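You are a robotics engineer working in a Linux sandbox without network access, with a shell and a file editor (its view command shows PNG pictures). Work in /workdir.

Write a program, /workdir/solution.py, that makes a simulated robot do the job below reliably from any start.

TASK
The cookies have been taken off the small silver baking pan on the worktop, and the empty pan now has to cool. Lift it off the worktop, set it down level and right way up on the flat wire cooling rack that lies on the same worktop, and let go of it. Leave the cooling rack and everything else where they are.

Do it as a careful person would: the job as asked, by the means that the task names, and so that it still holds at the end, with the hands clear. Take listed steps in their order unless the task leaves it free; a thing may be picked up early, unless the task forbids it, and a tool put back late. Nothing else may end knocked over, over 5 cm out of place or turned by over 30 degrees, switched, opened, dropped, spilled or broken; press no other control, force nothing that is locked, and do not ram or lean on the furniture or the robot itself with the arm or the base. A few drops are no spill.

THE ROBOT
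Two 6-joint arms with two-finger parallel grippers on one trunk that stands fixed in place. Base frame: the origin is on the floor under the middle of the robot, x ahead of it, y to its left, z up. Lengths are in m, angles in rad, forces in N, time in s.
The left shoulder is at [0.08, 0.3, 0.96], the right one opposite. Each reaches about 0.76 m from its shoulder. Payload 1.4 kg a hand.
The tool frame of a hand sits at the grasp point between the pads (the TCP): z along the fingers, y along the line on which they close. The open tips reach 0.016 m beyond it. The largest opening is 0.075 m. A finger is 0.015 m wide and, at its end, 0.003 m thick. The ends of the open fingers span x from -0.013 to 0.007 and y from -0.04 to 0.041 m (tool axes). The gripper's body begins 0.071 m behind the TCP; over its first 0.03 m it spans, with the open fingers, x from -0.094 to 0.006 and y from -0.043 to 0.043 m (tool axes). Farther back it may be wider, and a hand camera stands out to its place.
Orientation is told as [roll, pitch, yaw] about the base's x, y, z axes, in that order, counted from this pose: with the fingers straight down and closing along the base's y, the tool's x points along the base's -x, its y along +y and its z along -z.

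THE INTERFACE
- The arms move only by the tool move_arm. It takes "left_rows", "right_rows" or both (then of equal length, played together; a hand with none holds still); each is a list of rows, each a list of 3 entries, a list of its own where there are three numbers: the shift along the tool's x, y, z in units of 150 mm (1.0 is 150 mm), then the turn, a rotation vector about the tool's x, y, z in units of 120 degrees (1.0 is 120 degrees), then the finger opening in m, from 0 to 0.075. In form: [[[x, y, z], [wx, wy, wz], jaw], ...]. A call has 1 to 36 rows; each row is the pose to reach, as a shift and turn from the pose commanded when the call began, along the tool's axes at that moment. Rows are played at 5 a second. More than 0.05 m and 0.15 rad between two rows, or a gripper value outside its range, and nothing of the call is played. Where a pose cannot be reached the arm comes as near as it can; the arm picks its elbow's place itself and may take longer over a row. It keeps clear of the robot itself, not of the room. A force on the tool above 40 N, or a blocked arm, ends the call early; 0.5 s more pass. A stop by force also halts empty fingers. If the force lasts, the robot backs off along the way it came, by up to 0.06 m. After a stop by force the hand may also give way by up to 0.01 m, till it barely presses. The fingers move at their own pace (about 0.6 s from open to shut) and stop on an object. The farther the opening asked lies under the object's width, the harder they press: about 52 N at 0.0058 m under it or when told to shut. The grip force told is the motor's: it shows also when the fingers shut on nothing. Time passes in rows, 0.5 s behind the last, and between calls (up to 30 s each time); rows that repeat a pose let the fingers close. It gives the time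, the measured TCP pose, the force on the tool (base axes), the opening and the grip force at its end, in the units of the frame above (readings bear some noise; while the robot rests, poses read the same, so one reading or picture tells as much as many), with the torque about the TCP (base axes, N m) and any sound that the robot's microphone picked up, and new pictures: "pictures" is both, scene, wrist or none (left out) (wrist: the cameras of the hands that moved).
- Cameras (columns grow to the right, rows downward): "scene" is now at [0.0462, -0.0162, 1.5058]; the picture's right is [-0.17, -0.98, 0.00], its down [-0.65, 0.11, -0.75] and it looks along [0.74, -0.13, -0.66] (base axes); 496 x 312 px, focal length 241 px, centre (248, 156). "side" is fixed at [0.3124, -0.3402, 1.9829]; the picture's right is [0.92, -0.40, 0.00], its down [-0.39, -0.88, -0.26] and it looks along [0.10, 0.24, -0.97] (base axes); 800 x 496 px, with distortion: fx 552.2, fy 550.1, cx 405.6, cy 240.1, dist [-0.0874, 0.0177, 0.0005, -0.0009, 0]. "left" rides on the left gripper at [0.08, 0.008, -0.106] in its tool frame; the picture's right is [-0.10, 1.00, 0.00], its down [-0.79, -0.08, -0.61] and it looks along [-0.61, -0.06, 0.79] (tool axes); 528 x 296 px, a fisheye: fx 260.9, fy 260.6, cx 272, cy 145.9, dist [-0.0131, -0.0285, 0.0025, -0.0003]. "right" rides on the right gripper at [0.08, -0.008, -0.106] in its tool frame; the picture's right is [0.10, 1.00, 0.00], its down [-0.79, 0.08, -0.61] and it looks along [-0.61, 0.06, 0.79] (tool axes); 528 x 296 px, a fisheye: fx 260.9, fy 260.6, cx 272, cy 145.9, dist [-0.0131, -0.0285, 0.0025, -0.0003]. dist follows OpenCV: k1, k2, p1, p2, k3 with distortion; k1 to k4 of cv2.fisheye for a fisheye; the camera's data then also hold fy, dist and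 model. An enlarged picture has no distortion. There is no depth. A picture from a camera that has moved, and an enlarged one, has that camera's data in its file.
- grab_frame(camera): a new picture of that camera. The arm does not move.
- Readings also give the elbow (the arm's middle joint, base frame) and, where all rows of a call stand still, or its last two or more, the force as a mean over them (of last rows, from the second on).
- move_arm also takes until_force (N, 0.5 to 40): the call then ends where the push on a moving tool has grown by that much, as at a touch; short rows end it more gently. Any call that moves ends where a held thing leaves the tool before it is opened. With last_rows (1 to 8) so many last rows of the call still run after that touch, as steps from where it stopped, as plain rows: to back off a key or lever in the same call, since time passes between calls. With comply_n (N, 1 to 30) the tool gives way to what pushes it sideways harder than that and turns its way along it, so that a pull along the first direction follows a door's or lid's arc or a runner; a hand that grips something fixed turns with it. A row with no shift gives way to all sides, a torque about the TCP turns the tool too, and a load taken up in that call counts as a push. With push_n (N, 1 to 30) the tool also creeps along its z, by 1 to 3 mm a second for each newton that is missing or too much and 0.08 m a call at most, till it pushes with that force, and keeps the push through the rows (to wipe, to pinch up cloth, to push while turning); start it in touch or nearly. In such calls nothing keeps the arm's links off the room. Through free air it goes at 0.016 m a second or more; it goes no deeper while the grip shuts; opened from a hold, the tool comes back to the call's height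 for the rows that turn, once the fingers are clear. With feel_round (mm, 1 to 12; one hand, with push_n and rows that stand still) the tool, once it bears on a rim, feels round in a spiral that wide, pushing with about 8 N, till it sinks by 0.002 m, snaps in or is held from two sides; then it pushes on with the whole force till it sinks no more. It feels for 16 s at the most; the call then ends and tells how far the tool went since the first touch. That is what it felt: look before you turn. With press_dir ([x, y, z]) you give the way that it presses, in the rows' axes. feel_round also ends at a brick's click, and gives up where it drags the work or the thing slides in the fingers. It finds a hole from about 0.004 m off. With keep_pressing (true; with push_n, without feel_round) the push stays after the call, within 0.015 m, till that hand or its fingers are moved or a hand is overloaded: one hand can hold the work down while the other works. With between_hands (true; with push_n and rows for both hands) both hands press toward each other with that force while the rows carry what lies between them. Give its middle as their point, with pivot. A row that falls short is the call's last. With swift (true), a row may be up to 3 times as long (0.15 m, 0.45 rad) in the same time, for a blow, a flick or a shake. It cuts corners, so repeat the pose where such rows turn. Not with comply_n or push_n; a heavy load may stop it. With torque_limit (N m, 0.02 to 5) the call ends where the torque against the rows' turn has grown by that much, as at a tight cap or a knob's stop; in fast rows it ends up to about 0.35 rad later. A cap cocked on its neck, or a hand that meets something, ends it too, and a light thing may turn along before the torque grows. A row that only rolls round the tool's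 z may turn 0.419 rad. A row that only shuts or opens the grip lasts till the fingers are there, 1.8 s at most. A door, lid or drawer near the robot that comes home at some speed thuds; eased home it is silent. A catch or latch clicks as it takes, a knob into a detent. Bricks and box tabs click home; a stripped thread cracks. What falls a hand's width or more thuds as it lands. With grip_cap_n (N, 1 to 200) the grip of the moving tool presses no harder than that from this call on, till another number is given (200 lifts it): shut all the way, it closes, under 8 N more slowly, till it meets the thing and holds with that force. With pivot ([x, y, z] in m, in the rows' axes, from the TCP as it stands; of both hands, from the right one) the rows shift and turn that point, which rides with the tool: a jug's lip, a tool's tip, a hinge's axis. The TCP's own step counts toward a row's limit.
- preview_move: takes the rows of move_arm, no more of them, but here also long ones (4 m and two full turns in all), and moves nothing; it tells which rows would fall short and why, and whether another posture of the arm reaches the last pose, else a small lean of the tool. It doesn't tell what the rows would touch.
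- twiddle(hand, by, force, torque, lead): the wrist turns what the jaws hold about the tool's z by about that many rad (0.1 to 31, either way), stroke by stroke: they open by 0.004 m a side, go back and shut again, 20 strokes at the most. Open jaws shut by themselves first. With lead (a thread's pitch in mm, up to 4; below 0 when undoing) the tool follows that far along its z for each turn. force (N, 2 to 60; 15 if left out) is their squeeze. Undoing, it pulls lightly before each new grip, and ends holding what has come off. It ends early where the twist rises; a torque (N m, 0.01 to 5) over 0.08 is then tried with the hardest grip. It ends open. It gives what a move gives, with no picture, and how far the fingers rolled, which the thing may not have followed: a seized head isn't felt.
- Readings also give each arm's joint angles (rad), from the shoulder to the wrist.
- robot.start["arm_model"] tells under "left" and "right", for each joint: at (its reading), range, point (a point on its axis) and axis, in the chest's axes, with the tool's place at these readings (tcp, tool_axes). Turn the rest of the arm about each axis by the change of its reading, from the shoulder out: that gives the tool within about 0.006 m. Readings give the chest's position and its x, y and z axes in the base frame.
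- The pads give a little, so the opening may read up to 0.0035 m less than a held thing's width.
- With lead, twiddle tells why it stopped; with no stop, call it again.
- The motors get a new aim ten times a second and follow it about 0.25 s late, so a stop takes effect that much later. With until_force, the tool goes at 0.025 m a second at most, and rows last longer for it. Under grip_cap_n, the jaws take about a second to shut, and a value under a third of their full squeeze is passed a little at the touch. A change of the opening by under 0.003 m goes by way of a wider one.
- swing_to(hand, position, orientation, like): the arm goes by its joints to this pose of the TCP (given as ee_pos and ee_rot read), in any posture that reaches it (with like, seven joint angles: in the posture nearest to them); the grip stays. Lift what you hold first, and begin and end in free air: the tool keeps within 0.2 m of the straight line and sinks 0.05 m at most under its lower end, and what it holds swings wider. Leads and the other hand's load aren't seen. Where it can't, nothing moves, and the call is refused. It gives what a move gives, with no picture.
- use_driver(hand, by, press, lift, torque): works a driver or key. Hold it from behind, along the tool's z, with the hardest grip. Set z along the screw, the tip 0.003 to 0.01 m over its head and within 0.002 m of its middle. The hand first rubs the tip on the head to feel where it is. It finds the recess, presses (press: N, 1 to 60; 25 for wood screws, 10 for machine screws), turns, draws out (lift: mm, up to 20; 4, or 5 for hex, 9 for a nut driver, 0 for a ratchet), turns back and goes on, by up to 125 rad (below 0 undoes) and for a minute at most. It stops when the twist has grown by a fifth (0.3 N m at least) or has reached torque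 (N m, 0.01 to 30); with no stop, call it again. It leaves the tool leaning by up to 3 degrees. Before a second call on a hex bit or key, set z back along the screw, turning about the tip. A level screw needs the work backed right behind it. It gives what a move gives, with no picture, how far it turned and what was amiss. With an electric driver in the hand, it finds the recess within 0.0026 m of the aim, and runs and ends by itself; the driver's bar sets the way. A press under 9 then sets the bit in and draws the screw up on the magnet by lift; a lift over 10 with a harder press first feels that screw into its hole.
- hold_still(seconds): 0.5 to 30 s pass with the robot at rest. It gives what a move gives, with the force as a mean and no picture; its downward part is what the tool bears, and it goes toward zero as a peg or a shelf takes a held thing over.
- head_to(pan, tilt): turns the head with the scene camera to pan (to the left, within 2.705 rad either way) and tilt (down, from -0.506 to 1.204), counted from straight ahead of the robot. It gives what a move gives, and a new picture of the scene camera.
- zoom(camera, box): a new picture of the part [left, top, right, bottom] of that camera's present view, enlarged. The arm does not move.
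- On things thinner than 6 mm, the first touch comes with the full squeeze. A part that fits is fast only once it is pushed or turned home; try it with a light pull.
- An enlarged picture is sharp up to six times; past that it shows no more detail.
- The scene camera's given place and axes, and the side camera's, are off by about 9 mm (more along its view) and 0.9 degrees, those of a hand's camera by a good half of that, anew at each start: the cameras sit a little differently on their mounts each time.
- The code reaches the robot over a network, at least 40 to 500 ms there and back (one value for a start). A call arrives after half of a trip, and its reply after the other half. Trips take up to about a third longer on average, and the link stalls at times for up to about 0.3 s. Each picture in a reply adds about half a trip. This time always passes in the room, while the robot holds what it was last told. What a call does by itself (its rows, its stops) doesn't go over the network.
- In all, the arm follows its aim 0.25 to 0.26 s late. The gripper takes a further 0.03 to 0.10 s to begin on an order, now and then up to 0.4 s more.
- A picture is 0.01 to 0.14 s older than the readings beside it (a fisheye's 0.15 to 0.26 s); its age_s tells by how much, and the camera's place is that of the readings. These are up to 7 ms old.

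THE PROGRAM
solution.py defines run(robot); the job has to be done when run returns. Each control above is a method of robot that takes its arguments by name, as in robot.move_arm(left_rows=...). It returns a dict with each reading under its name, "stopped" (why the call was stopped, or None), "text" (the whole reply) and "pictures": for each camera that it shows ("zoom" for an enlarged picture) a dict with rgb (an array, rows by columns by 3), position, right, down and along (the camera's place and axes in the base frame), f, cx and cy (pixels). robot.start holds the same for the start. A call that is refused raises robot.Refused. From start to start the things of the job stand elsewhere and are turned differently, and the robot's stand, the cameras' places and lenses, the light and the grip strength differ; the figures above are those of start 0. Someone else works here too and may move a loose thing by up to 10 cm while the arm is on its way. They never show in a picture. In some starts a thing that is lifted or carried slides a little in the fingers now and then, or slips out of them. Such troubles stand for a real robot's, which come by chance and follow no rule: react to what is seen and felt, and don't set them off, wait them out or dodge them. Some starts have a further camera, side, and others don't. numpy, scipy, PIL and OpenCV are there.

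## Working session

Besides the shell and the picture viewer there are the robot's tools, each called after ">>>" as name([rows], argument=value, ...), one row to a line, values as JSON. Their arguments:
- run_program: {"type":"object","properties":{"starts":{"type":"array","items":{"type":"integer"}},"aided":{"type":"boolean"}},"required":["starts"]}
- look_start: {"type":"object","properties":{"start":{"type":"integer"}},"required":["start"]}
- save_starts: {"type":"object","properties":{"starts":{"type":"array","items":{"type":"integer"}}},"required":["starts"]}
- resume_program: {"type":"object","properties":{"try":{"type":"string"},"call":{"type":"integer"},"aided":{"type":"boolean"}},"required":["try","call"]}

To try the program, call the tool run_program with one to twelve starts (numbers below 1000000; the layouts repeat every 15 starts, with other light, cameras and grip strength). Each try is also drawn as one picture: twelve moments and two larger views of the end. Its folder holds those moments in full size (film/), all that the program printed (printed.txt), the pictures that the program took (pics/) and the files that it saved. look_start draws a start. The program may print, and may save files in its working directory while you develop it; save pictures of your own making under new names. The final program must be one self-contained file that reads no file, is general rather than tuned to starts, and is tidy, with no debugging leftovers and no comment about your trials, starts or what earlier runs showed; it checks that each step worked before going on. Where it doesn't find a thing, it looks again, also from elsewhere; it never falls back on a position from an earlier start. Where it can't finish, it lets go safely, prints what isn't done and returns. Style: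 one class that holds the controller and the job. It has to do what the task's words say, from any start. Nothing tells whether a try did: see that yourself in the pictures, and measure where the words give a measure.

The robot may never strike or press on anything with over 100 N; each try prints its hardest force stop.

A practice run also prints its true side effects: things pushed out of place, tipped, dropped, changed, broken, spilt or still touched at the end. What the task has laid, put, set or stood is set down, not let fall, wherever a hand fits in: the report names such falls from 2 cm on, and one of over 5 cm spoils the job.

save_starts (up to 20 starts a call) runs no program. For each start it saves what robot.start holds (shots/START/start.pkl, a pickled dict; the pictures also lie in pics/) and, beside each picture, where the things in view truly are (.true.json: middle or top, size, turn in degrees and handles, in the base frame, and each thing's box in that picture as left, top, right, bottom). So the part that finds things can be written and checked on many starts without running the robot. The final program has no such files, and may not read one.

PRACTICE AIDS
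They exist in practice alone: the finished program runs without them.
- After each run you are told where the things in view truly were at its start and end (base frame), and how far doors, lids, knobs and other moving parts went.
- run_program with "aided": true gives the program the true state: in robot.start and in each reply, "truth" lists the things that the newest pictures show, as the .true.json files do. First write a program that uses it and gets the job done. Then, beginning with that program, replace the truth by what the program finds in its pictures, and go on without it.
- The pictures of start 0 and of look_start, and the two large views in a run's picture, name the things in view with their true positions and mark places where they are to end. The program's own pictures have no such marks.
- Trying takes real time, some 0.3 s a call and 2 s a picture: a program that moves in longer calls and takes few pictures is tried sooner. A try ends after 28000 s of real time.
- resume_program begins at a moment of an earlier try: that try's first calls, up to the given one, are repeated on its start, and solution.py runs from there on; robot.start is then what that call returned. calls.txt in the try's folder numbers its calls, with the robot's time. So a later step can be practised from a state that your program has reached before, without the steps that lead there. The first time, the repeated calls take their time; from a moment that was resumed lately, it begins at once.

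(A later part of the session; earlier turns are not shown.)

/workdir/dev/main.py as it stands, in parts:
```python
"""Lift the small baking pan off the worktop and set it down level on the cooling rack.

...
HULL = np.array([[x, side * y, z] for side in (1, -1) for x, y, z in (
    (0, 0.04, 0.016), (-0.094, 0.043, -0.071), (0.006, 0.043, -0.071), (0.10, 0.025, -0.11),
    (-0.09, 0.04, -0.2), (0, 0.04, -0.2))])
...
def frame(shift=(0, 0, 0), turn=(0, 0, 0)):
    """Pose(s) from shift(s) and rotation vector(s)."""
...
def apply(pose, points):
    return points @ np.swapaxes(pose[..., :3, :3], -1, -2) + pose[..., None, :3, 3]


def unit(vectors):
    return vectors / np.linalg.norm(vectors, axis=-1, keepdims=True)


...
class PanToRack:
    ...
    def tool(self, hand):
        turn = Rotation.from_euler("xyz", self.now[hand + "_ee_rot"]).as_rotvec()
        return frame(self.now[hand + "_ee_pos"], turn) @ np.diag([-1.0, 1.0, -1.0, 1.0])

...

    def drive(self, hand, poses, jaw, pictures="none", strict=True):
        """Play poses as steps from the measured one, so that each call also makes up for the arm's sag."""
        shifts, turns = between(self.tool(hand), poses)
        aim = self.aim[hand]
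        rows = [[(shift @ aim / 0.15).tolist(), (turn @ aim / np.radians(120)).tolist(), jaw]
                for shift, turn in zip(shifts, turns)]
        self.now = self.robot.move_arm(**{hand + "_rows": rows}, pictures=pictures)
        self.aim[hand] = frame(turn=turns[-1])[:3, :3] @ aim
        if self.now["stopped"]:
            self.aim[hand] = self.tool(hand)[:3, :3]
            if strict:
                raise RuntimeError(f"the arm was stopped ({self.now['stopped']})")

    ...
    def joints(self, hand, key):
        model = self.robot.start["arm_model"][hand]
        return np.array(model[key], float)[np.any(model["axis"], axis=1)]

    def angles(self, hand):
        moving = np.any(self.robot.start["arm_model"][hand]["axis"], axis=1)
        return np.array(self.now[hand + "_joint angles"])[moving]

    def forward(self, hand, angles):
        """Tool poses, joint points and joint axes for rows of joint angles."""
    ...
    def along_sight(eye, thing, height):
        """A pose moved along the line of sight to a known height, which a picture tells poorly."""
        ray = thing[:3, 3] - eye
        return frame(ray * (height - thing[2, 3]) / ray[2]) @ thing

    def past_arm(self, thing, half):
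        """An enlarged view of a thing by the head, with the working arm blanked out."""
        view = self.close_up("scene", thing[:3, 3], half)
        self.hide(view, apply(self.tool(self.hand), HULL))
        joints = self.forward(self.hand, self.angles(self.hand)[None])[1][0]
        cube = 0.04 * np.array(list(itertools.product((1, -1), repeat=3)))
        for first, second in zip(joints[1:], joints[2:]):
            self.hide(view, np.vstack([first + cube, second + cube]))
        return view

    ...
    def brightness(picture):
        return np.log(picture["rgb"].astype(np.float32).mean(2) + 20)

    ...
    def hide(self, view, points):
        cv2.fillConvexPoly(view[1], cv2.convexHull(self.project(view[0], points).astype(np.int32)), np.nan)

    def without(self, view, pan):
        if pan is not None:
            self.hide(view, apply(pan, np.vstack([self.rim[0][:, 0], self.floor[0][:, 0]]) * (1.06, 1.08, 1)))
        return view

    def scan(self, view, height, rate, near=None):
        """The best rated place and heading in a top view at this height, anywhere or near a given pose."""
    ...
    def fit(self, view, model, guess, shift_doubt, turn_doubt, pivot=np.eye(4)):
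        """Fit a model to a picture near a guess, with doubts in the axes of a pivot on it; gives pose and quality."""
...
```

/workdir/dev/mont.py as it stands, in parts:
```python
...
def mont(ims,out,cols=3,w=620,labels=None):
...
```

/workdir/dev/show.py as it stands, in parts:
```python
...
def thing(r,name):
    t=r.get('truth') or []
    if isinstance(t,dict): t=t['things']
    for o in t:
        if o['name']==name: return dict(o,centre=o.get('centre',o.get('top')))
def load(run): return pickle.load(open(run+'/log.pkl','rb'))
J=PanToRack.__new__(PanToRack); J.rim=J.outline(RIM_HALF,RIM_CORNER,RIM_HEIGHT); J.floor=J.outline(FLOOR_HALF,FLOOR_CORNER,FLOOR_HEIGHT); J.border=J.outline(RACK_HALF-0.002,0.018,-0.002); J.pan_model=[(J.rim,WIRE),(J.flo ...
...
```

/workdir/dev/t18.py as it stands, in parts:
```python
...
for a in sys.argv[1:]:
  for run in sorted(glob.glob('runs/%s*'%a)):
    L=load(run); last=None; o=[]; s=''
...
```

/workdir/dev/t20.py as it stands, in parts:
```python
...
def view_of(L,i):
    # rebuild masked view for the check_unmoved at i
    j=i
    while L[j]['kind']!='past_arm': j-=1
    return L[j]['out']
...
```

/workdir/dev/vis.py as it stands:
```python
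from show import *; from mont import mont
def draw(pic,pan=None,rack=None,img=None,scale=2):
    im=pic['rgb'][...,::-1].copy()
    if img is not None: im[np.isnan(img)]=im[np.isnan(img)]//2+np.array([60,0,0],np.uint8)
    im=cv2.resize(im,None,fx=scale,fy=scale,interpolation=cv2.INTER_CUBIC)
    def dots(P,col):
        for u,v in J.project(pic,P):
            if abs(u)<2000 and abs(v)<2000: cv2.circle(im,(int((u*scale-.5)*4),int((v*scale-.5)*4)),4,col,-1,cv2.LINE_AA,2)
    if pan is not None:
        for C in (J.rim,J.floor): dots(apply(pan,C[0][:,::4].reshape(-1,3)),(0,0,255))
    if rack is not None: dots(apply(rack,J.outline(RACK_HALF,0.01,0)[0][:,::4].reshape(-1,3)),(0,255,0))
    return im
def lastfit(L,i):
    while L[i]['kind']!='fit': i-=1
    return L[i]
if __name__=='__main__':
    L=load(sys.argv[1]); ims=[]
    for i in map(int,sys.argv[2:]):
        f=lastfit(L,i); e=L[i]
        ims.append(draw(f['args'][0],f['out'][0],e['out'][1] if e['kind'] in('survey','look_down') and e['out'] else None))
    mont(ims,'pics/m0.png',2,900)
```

View /workdir/pics/m0.png

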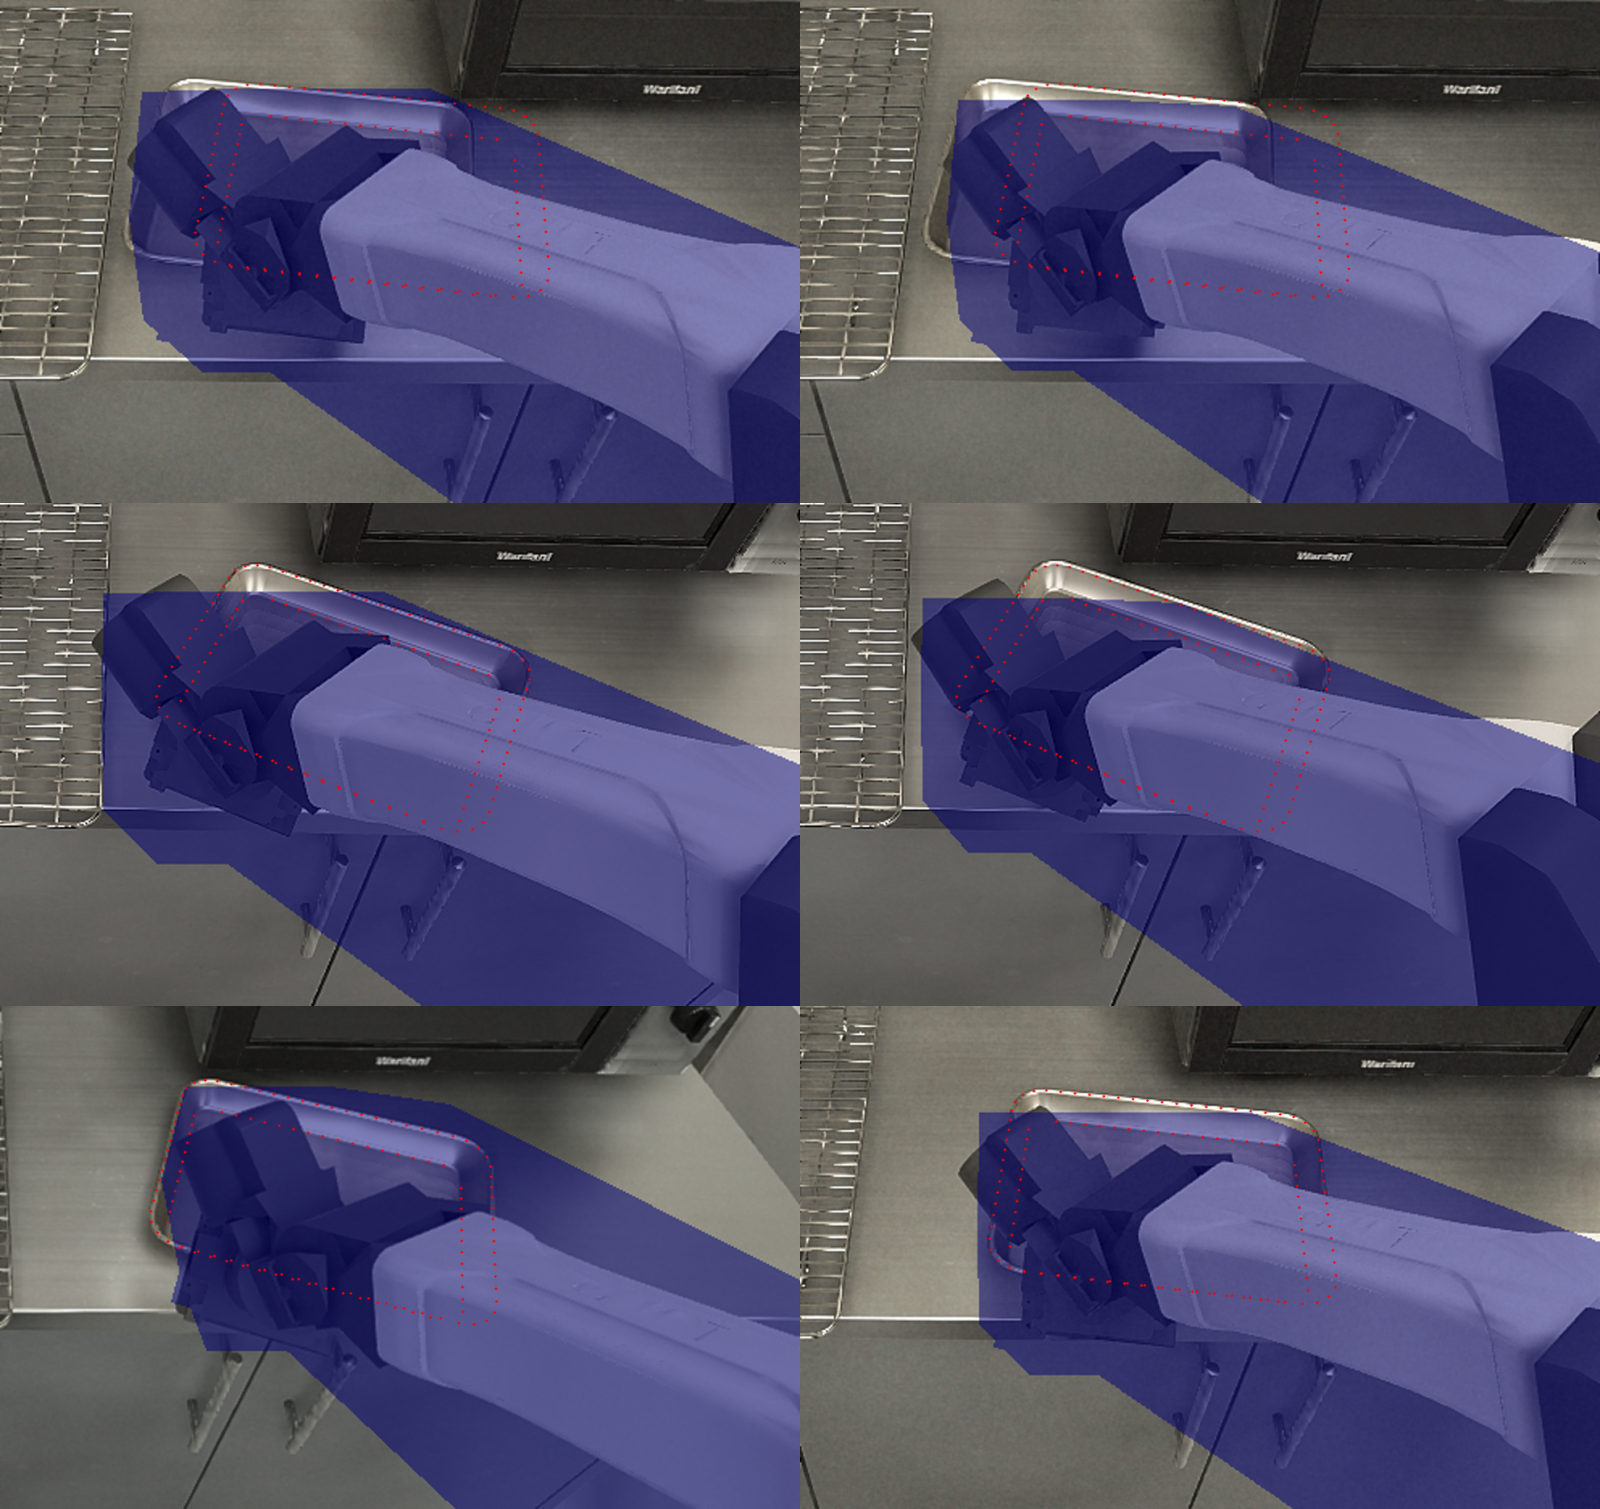

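```bash
cd /workdir && cat > dev/t21.py <<'E'
from vis import *; import glob, types
def checks(prefixes):
    for a in prefixes:
        for run in sorted(glob.glob('runs/%s*'%a)):
            L=load(run); last=None; now=None
            for i,e in enumerate(L):
                if e['kind']=='call':
                    if thing(e['r'],'small baking pan'): last=thing(e['r'],'small baking pan')
                    if e['name']=='move_arm': now=e['r']
                if e['kind']=='survey': t0=last
                if e['kind']=='past_arm': v=e['out']
                if e['kind']=='check_unmoved':
                    yield dict(run=run[5:],i=i,pic=v[0],pan=e['args'][0],hand=e['hand'],now={k:x for k,x in now.items() if k!='pictures'},start={k:x for k,x in L[0]['r'].items() if k!='pictures'},true=np.subtract(last['centre'],t0['centre'])[:2])
C=list(checks(['027','028'])); pickle.dump(C,open('dev/checks.pkl','wb')); print(len(C))
c=C[0]; J.robot=types.SimpleNamespace(start=c['start']); J.now=c['now']
T=J.tool(c['hand']); jp=J.forward(c['hand'],J.angles(c['hand'])[None])[1][0]
print(apply(np.linalg.inv(T),jp)*1e3)
E
python dev/t21.py
```

```text
59
[[ 251.9 -366.8 -228.7]
 [ 238.2 -330.3 -252.3]
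 [ 146.6 -113.3 -371.4]
 [ -19.9   17.6 -234.2]
 [ -66.8   32.5 -166.3]
 [ -43.8    0.3 -131. ]]
```

```bash
cd /workdir && cat > dev/t22.py <<'E'
from vis import *; import types
C=pickle.load(open('dev/checks.pkl','rb'))
def setup(c):
    J.robot=types.SimpleNamespace(start=c['start']); J.now=c['now']; J.hand=c['hand']
ang=np.linspace(0,2*np.pi,12,endpoint=False)
def mask(c,mode):
    setup(c); view=(c['pic'],J.brightness(c['pic']),c['pan'][:3,3])
    T=J.tool(c['hand']); joints=J.forward(c['hand'],J.angles(c['hand'])[None])[1][0]
    if mode==0:
        J.hide(view,apply(T,HULL)); cube=0.04*np.array(list(itertools.product((1,-1),repeat=3)))
        for a,b in zip(joints[1:],joints[2:]): J.hide(view,np.vstack([a+cube,b+cube]))
    else:
        ball=unit(np.array([p for p in itertools.product((1,0,-1),repeat=3) if any(p)],float))
        if mode==1:
            J.hide(view,apply(T,HULL)); r=0.04
        if mode==2:
            r=0.04
            body=np.array([[x,s*y,z] for s in(1,-1) for x,y,z in ((0,0.02,0.016),(-0.094,0.043,-0.071),(0.006,0.043,-0.071),(-0.09,0.04,-0.15),(0,0.04,-0.15))])
            cam=np.array([[x,s*y,z] for s in(1,-1) for x,y,z in ((0.10,0.025,-0.11),(0.06,0.025,-0.09),(0.07,0.025,-0.15),(0,0.025,-0.12))])
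            J.hide(view,apply(T,body)); J.hide(view,apply(T,cam))
        for a,b in zip(joints[1:],joints[2:]): J.hide(view,np.vstack([a+r*ball,b+r*ball]))
    return view
if __name__=='__main__':
    sel=[c for c in C if (c['run'],c['i']) in (('028_start1028',144),('028_start1038',500),('027_start1035',147),('027_start1026',65))]
    ims=[]
    for c in sel:
        for m in (1,2):
            v=mask(c,m); ims.append(draw(v[0],c['pan'],img=v[1]))
    mont(ims,'pics/m0.png',2,700)
E
python dev/t22.py
```

```text
(no output)
```

View /workdir/pics/m0.png

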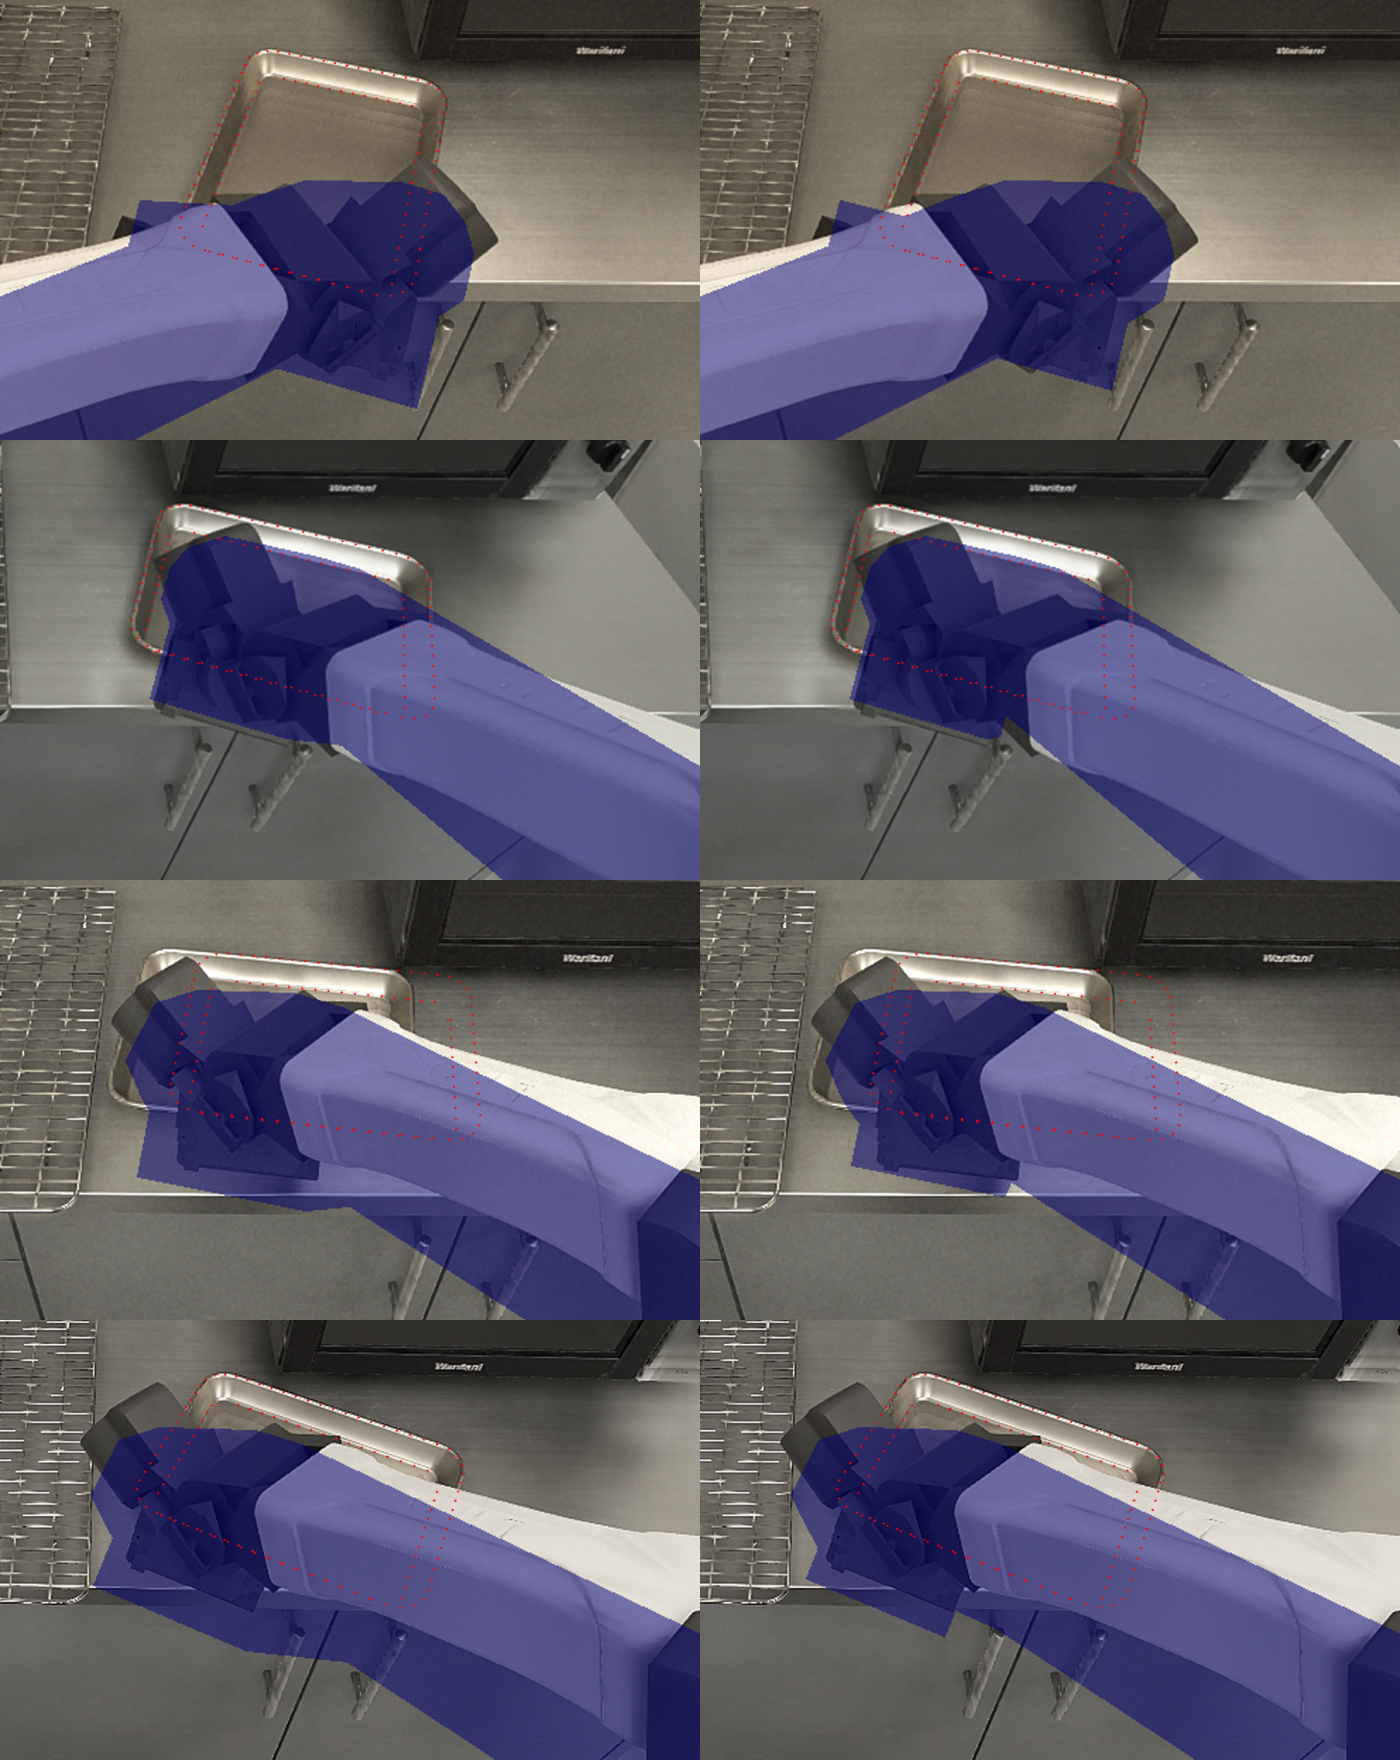

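```bash
cd /workdir && cat > dev/t23.py <<'E'
from t22 import *
from multiprocessing import Pool
def one(a):
    k,mode=a; c=C[k]; v=mask(c,mode); pan=c['pan']; out=[]
    J.random=np.random.default_rng(k)
    for shift in sorted(itertools.product(0.03*np.arange(-3,4),repeat=2),key=np.linalg.norm):
        seen,q=J.fit(v,J.pan_model,frame((*shift,0))@pan,0.012,0.03)
        seen=J.along_sight(v[0]['position'],seen,pan[2,3]); out.append((q,*(seen-pan)[:2,3]))
        if q>0.55: break
    return np.array(out)
if __name__=='__main__':
    import os; print(os.cpu_count())
    with Pool(min(8,os.cpu_count())) as p: R=p.map(one,[(k,m) for k in range(len(C)) for m in (0,1)])
    pickle.dump(R,open('dev/t23.pkl','wb'))
    for k,c in enumerate(C):
        s='%s %4d %s true %3.0f'%(c['run'],c['i'],c['hand'][0],np.linalg.norm(c['true'])*1e3)
        for m in (0,1):
            o=R[2*k+m]; ok=np.where(o[:,0]>0.42)[0]; b=o[:,0].argmax()
            s+=' | q0 %.2f n%2d'%(o[0,0],len(o))+(' first q %.2f d%4.0f'%(o[ok[0],0],np.hypot(*o[ok[0],1:])*1e3) if len(ok) else ' '*18)+' best q %.2f d%4.0f'%(o[b,0],np.hypot(*o[b,1:])*1e3)
        print(s)
E
OMP_NUM_THREADS=1 OPENBLAS_NUM_THREADS=1 python dev/t23.py
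```

```text
2
027_start1026   65 l true   0 | q0 0.60 n 1 first q 0.60 d   2 best q 0.60 d   2 | q0 0.59 n 1 first q 0.59 d   1 best q 0.59 d   1
027_start1026   99 l true   0 | q0 0.61 n 1 first q 0.61 d   1 best q 0.61 d   1 | q0 0.59 n 1 first q 0.59 d   1 best q 0.59 d   1
027_start1027   86 r true  56 | q0 0.21 n 3 first q 0.65 d  55 best q 0.65 d  55 | q0 0.21 n 3 first q 0.63 d  57 best q 0.63 d  57
027_start1027  150 r true   0 | q0 0.49 n 2 first q 0.49 d   4 best q 0.60 d   3 | q0 0.61 n 1 first q 0.61 d   1 best q 0.61 d   1
027_start1027  188 r true   6 | q0 0.60 n 1 first q 0.60 d   6 best q 0.60 d   6 | q0 0.62 n 1 first q 0.62 d   5 best q 0.62 d   5
027_start1027  560 r true   0 | q0 0.63 n 1 first q 0.63 d   0 best q 0.63 d   0 | q0 0.65 n 1 first q 0.65 d   1 best q 0.65 d   1
027_start1027  602 r true   1 | q0 0.66 n 1 first q 0.66 d   1 best q 0.66 d   1 | q0 0.66 n 1 first q 0.66 d   2 best q 0.66 d   2
027_start1028   70 l true  55 | q0 0.22 n 6 first q 0.62 d  57 best q 0.62 d  57 | q0 0.26 n 3 first q 0.55 d  55 best q 0.55 d  55
027_start1028  222 r true   0 | q0 0.00 n49 first q 0.51 d  19 best q 0.51 d  19 | q0 0.56 n 1 first q 0.56 d   0 best q 0.56 d   0
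027_start1028  292 l true   0 | q0 0.59 n 1 first q 0.59 d   1 best q 0.59 d   1 | q0 0.60 n 1 first q 0.60 d   0 best q 0.60 d   0
027_start1028  334 l true   3 | q0 0.59 n 1 first q 0.59 d   3 best q 0.59 d   3 | q0 0.59 n 1 first q 0.59 d   4 best q 0.59 d   4
027_start1028  730 l true   6 | q0 0.60 n 1 first q 0.60 d   7 best q 0.60 d   7 | q0 0.60 n 1 first q 0.60 d   7 best q 0.60 d   7
027_start1028  815 l true   0 | q0 0.62 n 1 first q 0.62 d   1 best q 0.62 d   1 | q0 0.62 n 1 first q 0.62 d   1 best q 0.62 d   1
027_start1028  896 l true   0 | q0 0.60 n 1 first q 0.60 d   0 best q 0.60 d   0 | q0 0.60 n 1 first q 0.60 d   0 best q 0.60 d   0
027_start1028  938 l true   5 | q0 0.62 n 1 first q 0.62 d   5 best q 0.62 d   5 | q0 0.62 n 1 first q 0.62 d   5 best q 0.62 d   5
027_start1029   94 r true  60 | q0 0.22 n 3 first q 0.67 d  62 best q 0.67 d  62 | q0 0.20 n34 first q 0.52 d  54 best q 0.58 d  60
027_start1029  158 r true   0 | q0 0.65 n 1 first q 0.65 d   1 best q 0.65 d   1 | q0 0.62 n 1 first q 0.62 d   1 best q 0.62 d   1
027_start1029  200 r true   7 | q0 0.61 n 1 first q 0.61 d   7 best q 0.61 d   7 | q0 0.59 n 1 first q 0.59 d   7 best q 0.59 d   7
027_start1029  605 l true   0 | q0 0.55 n 1 first q 0.55 d   1 best q 0.55 d   1 | q0 0.50 n49 first q 0.50 d   2 best q 0.50 d   2
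027_start1029  639 l true   1 | q0 0.58 n 1 first q 0.58 d   2 best q 0.58 d   2 | q0 0.51 n49 first q 0.51 d   2 best q 0.51 d   2
027_start1030   86 r true  54 | q0 0.20 n 3 first q 0.61 d  55 best q 0.61 d  55 | q0 0.20 n 3 first q 0.62 d  55 best q 0.62 d  55
027_start1030  150 r true   0 | q0 0.64 n 1 first q 0.64 d   0 best q 0.64 d   0 | q0 0.64 n 1 first q 0.64 d   1 best q 0.64 d   1
027_start1030  188 r true   3 | q0 0.63 n 1 first q 0.63 d   4 best q 0.63 d   4 | q0 0.61 n 1 first q 0.61 d   4 best q 0.61 d   4
027_start1030  636 l true   0 | q0 0.61 n 1 first q 0.61 d   0 best q 0.61 d   0 | q0 0.61 n 1 first q 0.61 d   0 best q 0.61 d   0
027_start1030  674 l true   3 | q0 0.61 n 1 first q 0.61 d   3 best q 0.61 d   3 | q0 0.61 n 1 first q 0.61 d   3 best q 0.61 d   3
027_start1032   66 r true   0 | q0 0.60 n 1 first q 0.60 d   1 best q 0.60 d   1 | q0 0.60 n 1 first q 0.60 d   0 best q 0.60 d   0
027_start1032  108 r true   7 | q0 0.58 n 1 first q 0.58 d   7 best q 0.58 d   7 | q0 0.58 n 1 first q 0.58 d   8 best q 0.58 d   8
027_start1035  147 r true   0 | q0 0.36 n49                   best q 0.36 d   8 | q0 0.64 n 1 first q 0.64 d   1 best q 0.64 d   1
027_start1035  193 r true   9 | q0 0.61 n 1 first q 0.61 d  11 best q 0.61 d  11 | q0 0.63 n 1 first q 0.63 d   9 best q 0.63 d   9
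027_start1035  558 r true   0 | q0 0.61 n 1 first q 0.61 d   1 best q 0.61 d   1 | q0 0.61 n 1 first q 0.61 d   1 best q 0.61 d   1
027_start1035  596 r true   5 | q0 0.61 n 1 first q 0.61 d   5 best q 0.61 d   5 | q0 0.61 n 1 first q 0.61 d   6 best q 0.61 d   6
027_start1035  852 r true   0 | q0 0.60 n 1 first q 0.60 d   1 best q 0.60 d   1 | q0 0.61 n 1 first q 0.61 d   1 best q 0.61 d   1
027_start1035  910 r true   3 | q0 0.62 n 1 first q 0.62 d   4 best q 0.62 d   4 | q0 0.63 n 1 first q 0.63 d   4 best q 0.63 d   4
028_start1028  144 r true  53 | q0 0.00 n49                   best q 0.33 d 106 | q0 0.30 n 4 first q 0.58 d  53 best q 0.58 d  53
028_start1028  182 r true  53 | q0 0.41 n 4 first q 0.56 d  51 best q 0.56 d  51 | q0 0.29 n 4 first q 0.59 d  52 best q 0.59 d  52
028_start1028  372 l true   0 | q0 0.65 n 1 first q 0.65 d   1 best q 0.65 d   1 | q0 0.65 n 1 first q 0.65 d   0 best q 0.65 d   0
028_start1028  402 l true   2 | q0 0.66 n 1 first q 0.66 d   1 best q 0.66 d   1 | q0 0.67 n 1 first q 0.67 d   1 best q 0.67 d   1
028_start1028  723 l true   0 | q0 0.57 n 1 first q 0.57 d   1 best q 0.57 d   1 | q0 0.57 n 1 first q 0.57 d   1 best q 0.57 d   1
028_start1028  769 l true   5 | q0 0.61 n 1 first q 0.61 d   6 best q 0.61 d   6 | q0 0.61 n 1 first q 0.61 d   6 best q 0.61 d   6
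028_start1036   66 l true   0 | q0 0.67 n 1 first q 0.67 d   0 best q 0.67 d   0 | q0 0.67 n 1 first q 0.67 d   0 best q 0.67 d   0
028_start1036  112 l true   2 | q0 0.65 n 1 first q 0.65 d   2 best q 0.65 d   2 | q0 0.65 n 1 first q 0.65 d   2 best q 0.65 d   2
028_start1037   92 r true  51 | q0 0.23 n 2 first q 0.61 d  51 best q 0.61 d  51 | q0 0.23 n 2 first q 0.61 d  51 best q 0.61 d  51
028_start1037  160 r true   0 | q0 0.62 n 1 first q 0.62 d   1 best q 0.62 d   1 | q0 0.63 n 1 first q 0.63 d   0 best q 0.63 d   0
028_start1037  198 r true   4 | q0 0.64 n 1 first q 0.64 d   4 best q 0.64 d   4 | q0 0.65 n 1 first q 0.65 d   4 best q 0.65 d   4
028_start1038   62 l true   0 | q0 0.63 n 1 first q 0.63 d   2 best q 0.63 d   2 | q0 0.59 n 1 first q 0.59 d   2 best q 0.59 d   2
028_start1038  104 l true   3 | q0 0.62 n 1 first q 0.62 d   2 best q 0.62 d   2 | q0 0.62 n 1 first q 0.62 d   2 best q 0.62 d   2
028_start1038  500 r true   0 | q0 0.00 n49                   best q 0.29 d 111 | q0 0.50 n49 first q 0.50 d   0 best q 0.55 d   1
028_start1038  550 r true   5 | q0 0.62 n 1 first q 0.62 d   8 best q 0.62 d   8 | q0 0.54 n49 first q 0.54 d   5 best q 0.54 d   5
028_start1038  627 l true   0 | q0 0.66 n 1 first q 0.66 d   0 best q 0.66 d   0 | q0 0.63 n 1 first q 0.63 d   0 best q 0.63 d   0
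028_start1038  665 l true   3 | q0 0.66 n 1 first q 0.66 d   2 best q 0.66 d   2 | q0 0.65 n 1 first q 0.65 d   3 best q 0.65 d   3
028_start1038 1065 l true   0 | q0 0.62 n 1 first q 0.62 d   1 best q 0.62 d   1 | q0 0.62 n 1 first q 0.62 d   1 best q 0.62 d   1
028_start1038 1099 l true   6 | q0 0.62 n 1 first q 0.62 d   7 best q 0.62 d   7 | q0 0.62 n 1 first q 0.62 d   7 best q 0.62 d   7
028_start1038 1346 l true   0 | q0 0.59 n 1 first q 0.59 d   2 best q 0.59 d   2 | q0 0.59 n 1 first q 0.59 d   2 best q 0.59 d   2
028_start1038 1380 l true   1 | q0 0.60 n 1 first q 0.60 d   1 best q 0.60 d   1 | q0 0.60 n 1 first q 0.60 d   1 best q 0.60 d   1
028_start1039   74 r true  31 | q0 0.65 n 1 first q 0.65 d  29 best q 0.65 d  29 | q0 0.60 n 1 first q 0.60 d  30 best q 0.60 d  30
028_start1039  138 r true   0 | q0 0.64 n 1 first q 0.64 d   0 best q 0.64 d   0 | q0 0.58 n 1 first q 0.58 d   1 best q 0.58 d   1
028_start1039  168 r true   1 | q0 0.62 n 1 first q 0.62 d   1 best q 0.62 d   1 | q0 0.55 n 4 first q 0.55 d   1 best q 0.59 d   1
028_start1040   62 r true   0 | q0 0.64 n 1 first q 0.64 d   2 best q 0.64 d   2 | q0 0.62 n 1 first q 0.62 d   1 best q 0.62 d   1
028_start1040  104 r true   4 | q0 0.61 n 1 first q 0.61 d   4 best q 0.61 d   4 | q0 0.60 n 1 first q 0.60 d   4 best q 0.60 d   4
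```

```bash
cd /workdir && cat > dev/t24.py <<'E'
from t22 import *; import glob
from multiprocessing import Pool
def items():
    for a in ('022','023','024','027','028'):
        for run in sorted(glob.glob('runs/%s*'%a)):
            try: L=load(run)
            except Exception: continue
            now=None
            for i,e in enumerate(L):
                if e['kind']=='call':
                    if e['name']=='move_arm': now=e['r']
                    if e['name']=='zoom': pic=e['r']['pictures']['zoom']
                if e['kind']=='moved_rack':
                    yield dict(run=run[5:],i=i,pic=pic,pan=e['args'][1],held=e['args'][0],hand=e['hand'],now={k:x for k,x in now.items() if k!='pictures'},start={k:x for k,x in L[0]['r'].items() if k!='pictures'})
def one(c):
    out=[]
    for m in (0,1):
        rack=c['pan']; v=J.without(mask(c,m),c['held'])
        score,seen=J.scan(v,rack[2,3],J.rate_rack); before,_=J.scan(v,rack[2,3],J.rate_rack,rack)
        fake=frame((0.0,0.06,0))@rack; b2,_=J.scan(v,rack[2,3],J.rate_rack,fake)
        out.append((score,before,b2,np.linalg.norm((seen-rack)[:2,3])))
    return c['run'],c['i'],out
if __name__=='__main__':
    I=list(items()); print(len(I))
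    with Pool(2) as p: R=p.map(one,I)
    pickle.dump(R,open('dev/t24.pkl','wb'))
    for m in (0,1):
        a=np.array([r[2][m] for r in R]); fal=a[:,0]>np.maximum(.015,a[:,1]+.01); det=a[:,0]>np.maximum(.015,a[:,2]+.01)
        print(m,'false',fal.sum(),[(R[k][:2],(a[k]*1e3).round()) for k in np.where(fal)[0]],'max margin %.4f'%(a[:,0]-a[:,1]).max(),'fake detected',det.sum(),'of',len(a),'err of detected (mm) pct50,90,100',np.percentile(a[det,3],[50,90,100])*1e3)
E
OMP_NUM_THREADS=1 OPENBLAS_NUM_THREADS=1 timeout 560 python dev/t24.py
```

```text
103
0 false 1 [(('022_start1000', 174), array([235., 222., 166.,  29.]))] max margin 0.0130 fake detected 93 of 103 err of detected (mm) pct50,90,100 [ 4.2 10.3 65.2]
1 false 1 [(('022_start1000', 174), array([235., 222., 166.,  29.]))] max margin 0.0130 fake detected 98 of 103 err of detected (mm) pct50,90,100 [ 5.1  9.7 65.1]
```

```bash
cd /workdir && python - <<'E'
s=open('dev/main.py').read()
old="""        cube = 0.04 * np.array(list(itertools.product((1, -1), repeat=3)))
        for first, second in zip(joints[1:], joints[2:]):
            self.hide(view, np.vstack([first + cube, second + cube]))
"""
new="""        ball = 0.04 * unit(np.array([way for way in itertools.product((1, 0, -1), repeat=3) if any(way)]))
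        for first, second in zip(joints[1:], joints[2:]):
            self.hide(view, np.vstack([first + ball, second + ball]))
"""
assert old in s; open('dev/main.py','w').write(s.replace(old,new))
E
cp dev/main.py dev/main_v029.py; cp dev/main.py solution.py; python -m py_compile solution.py && awk 'length>118' solution.py | wc -l
```

```text
0
```

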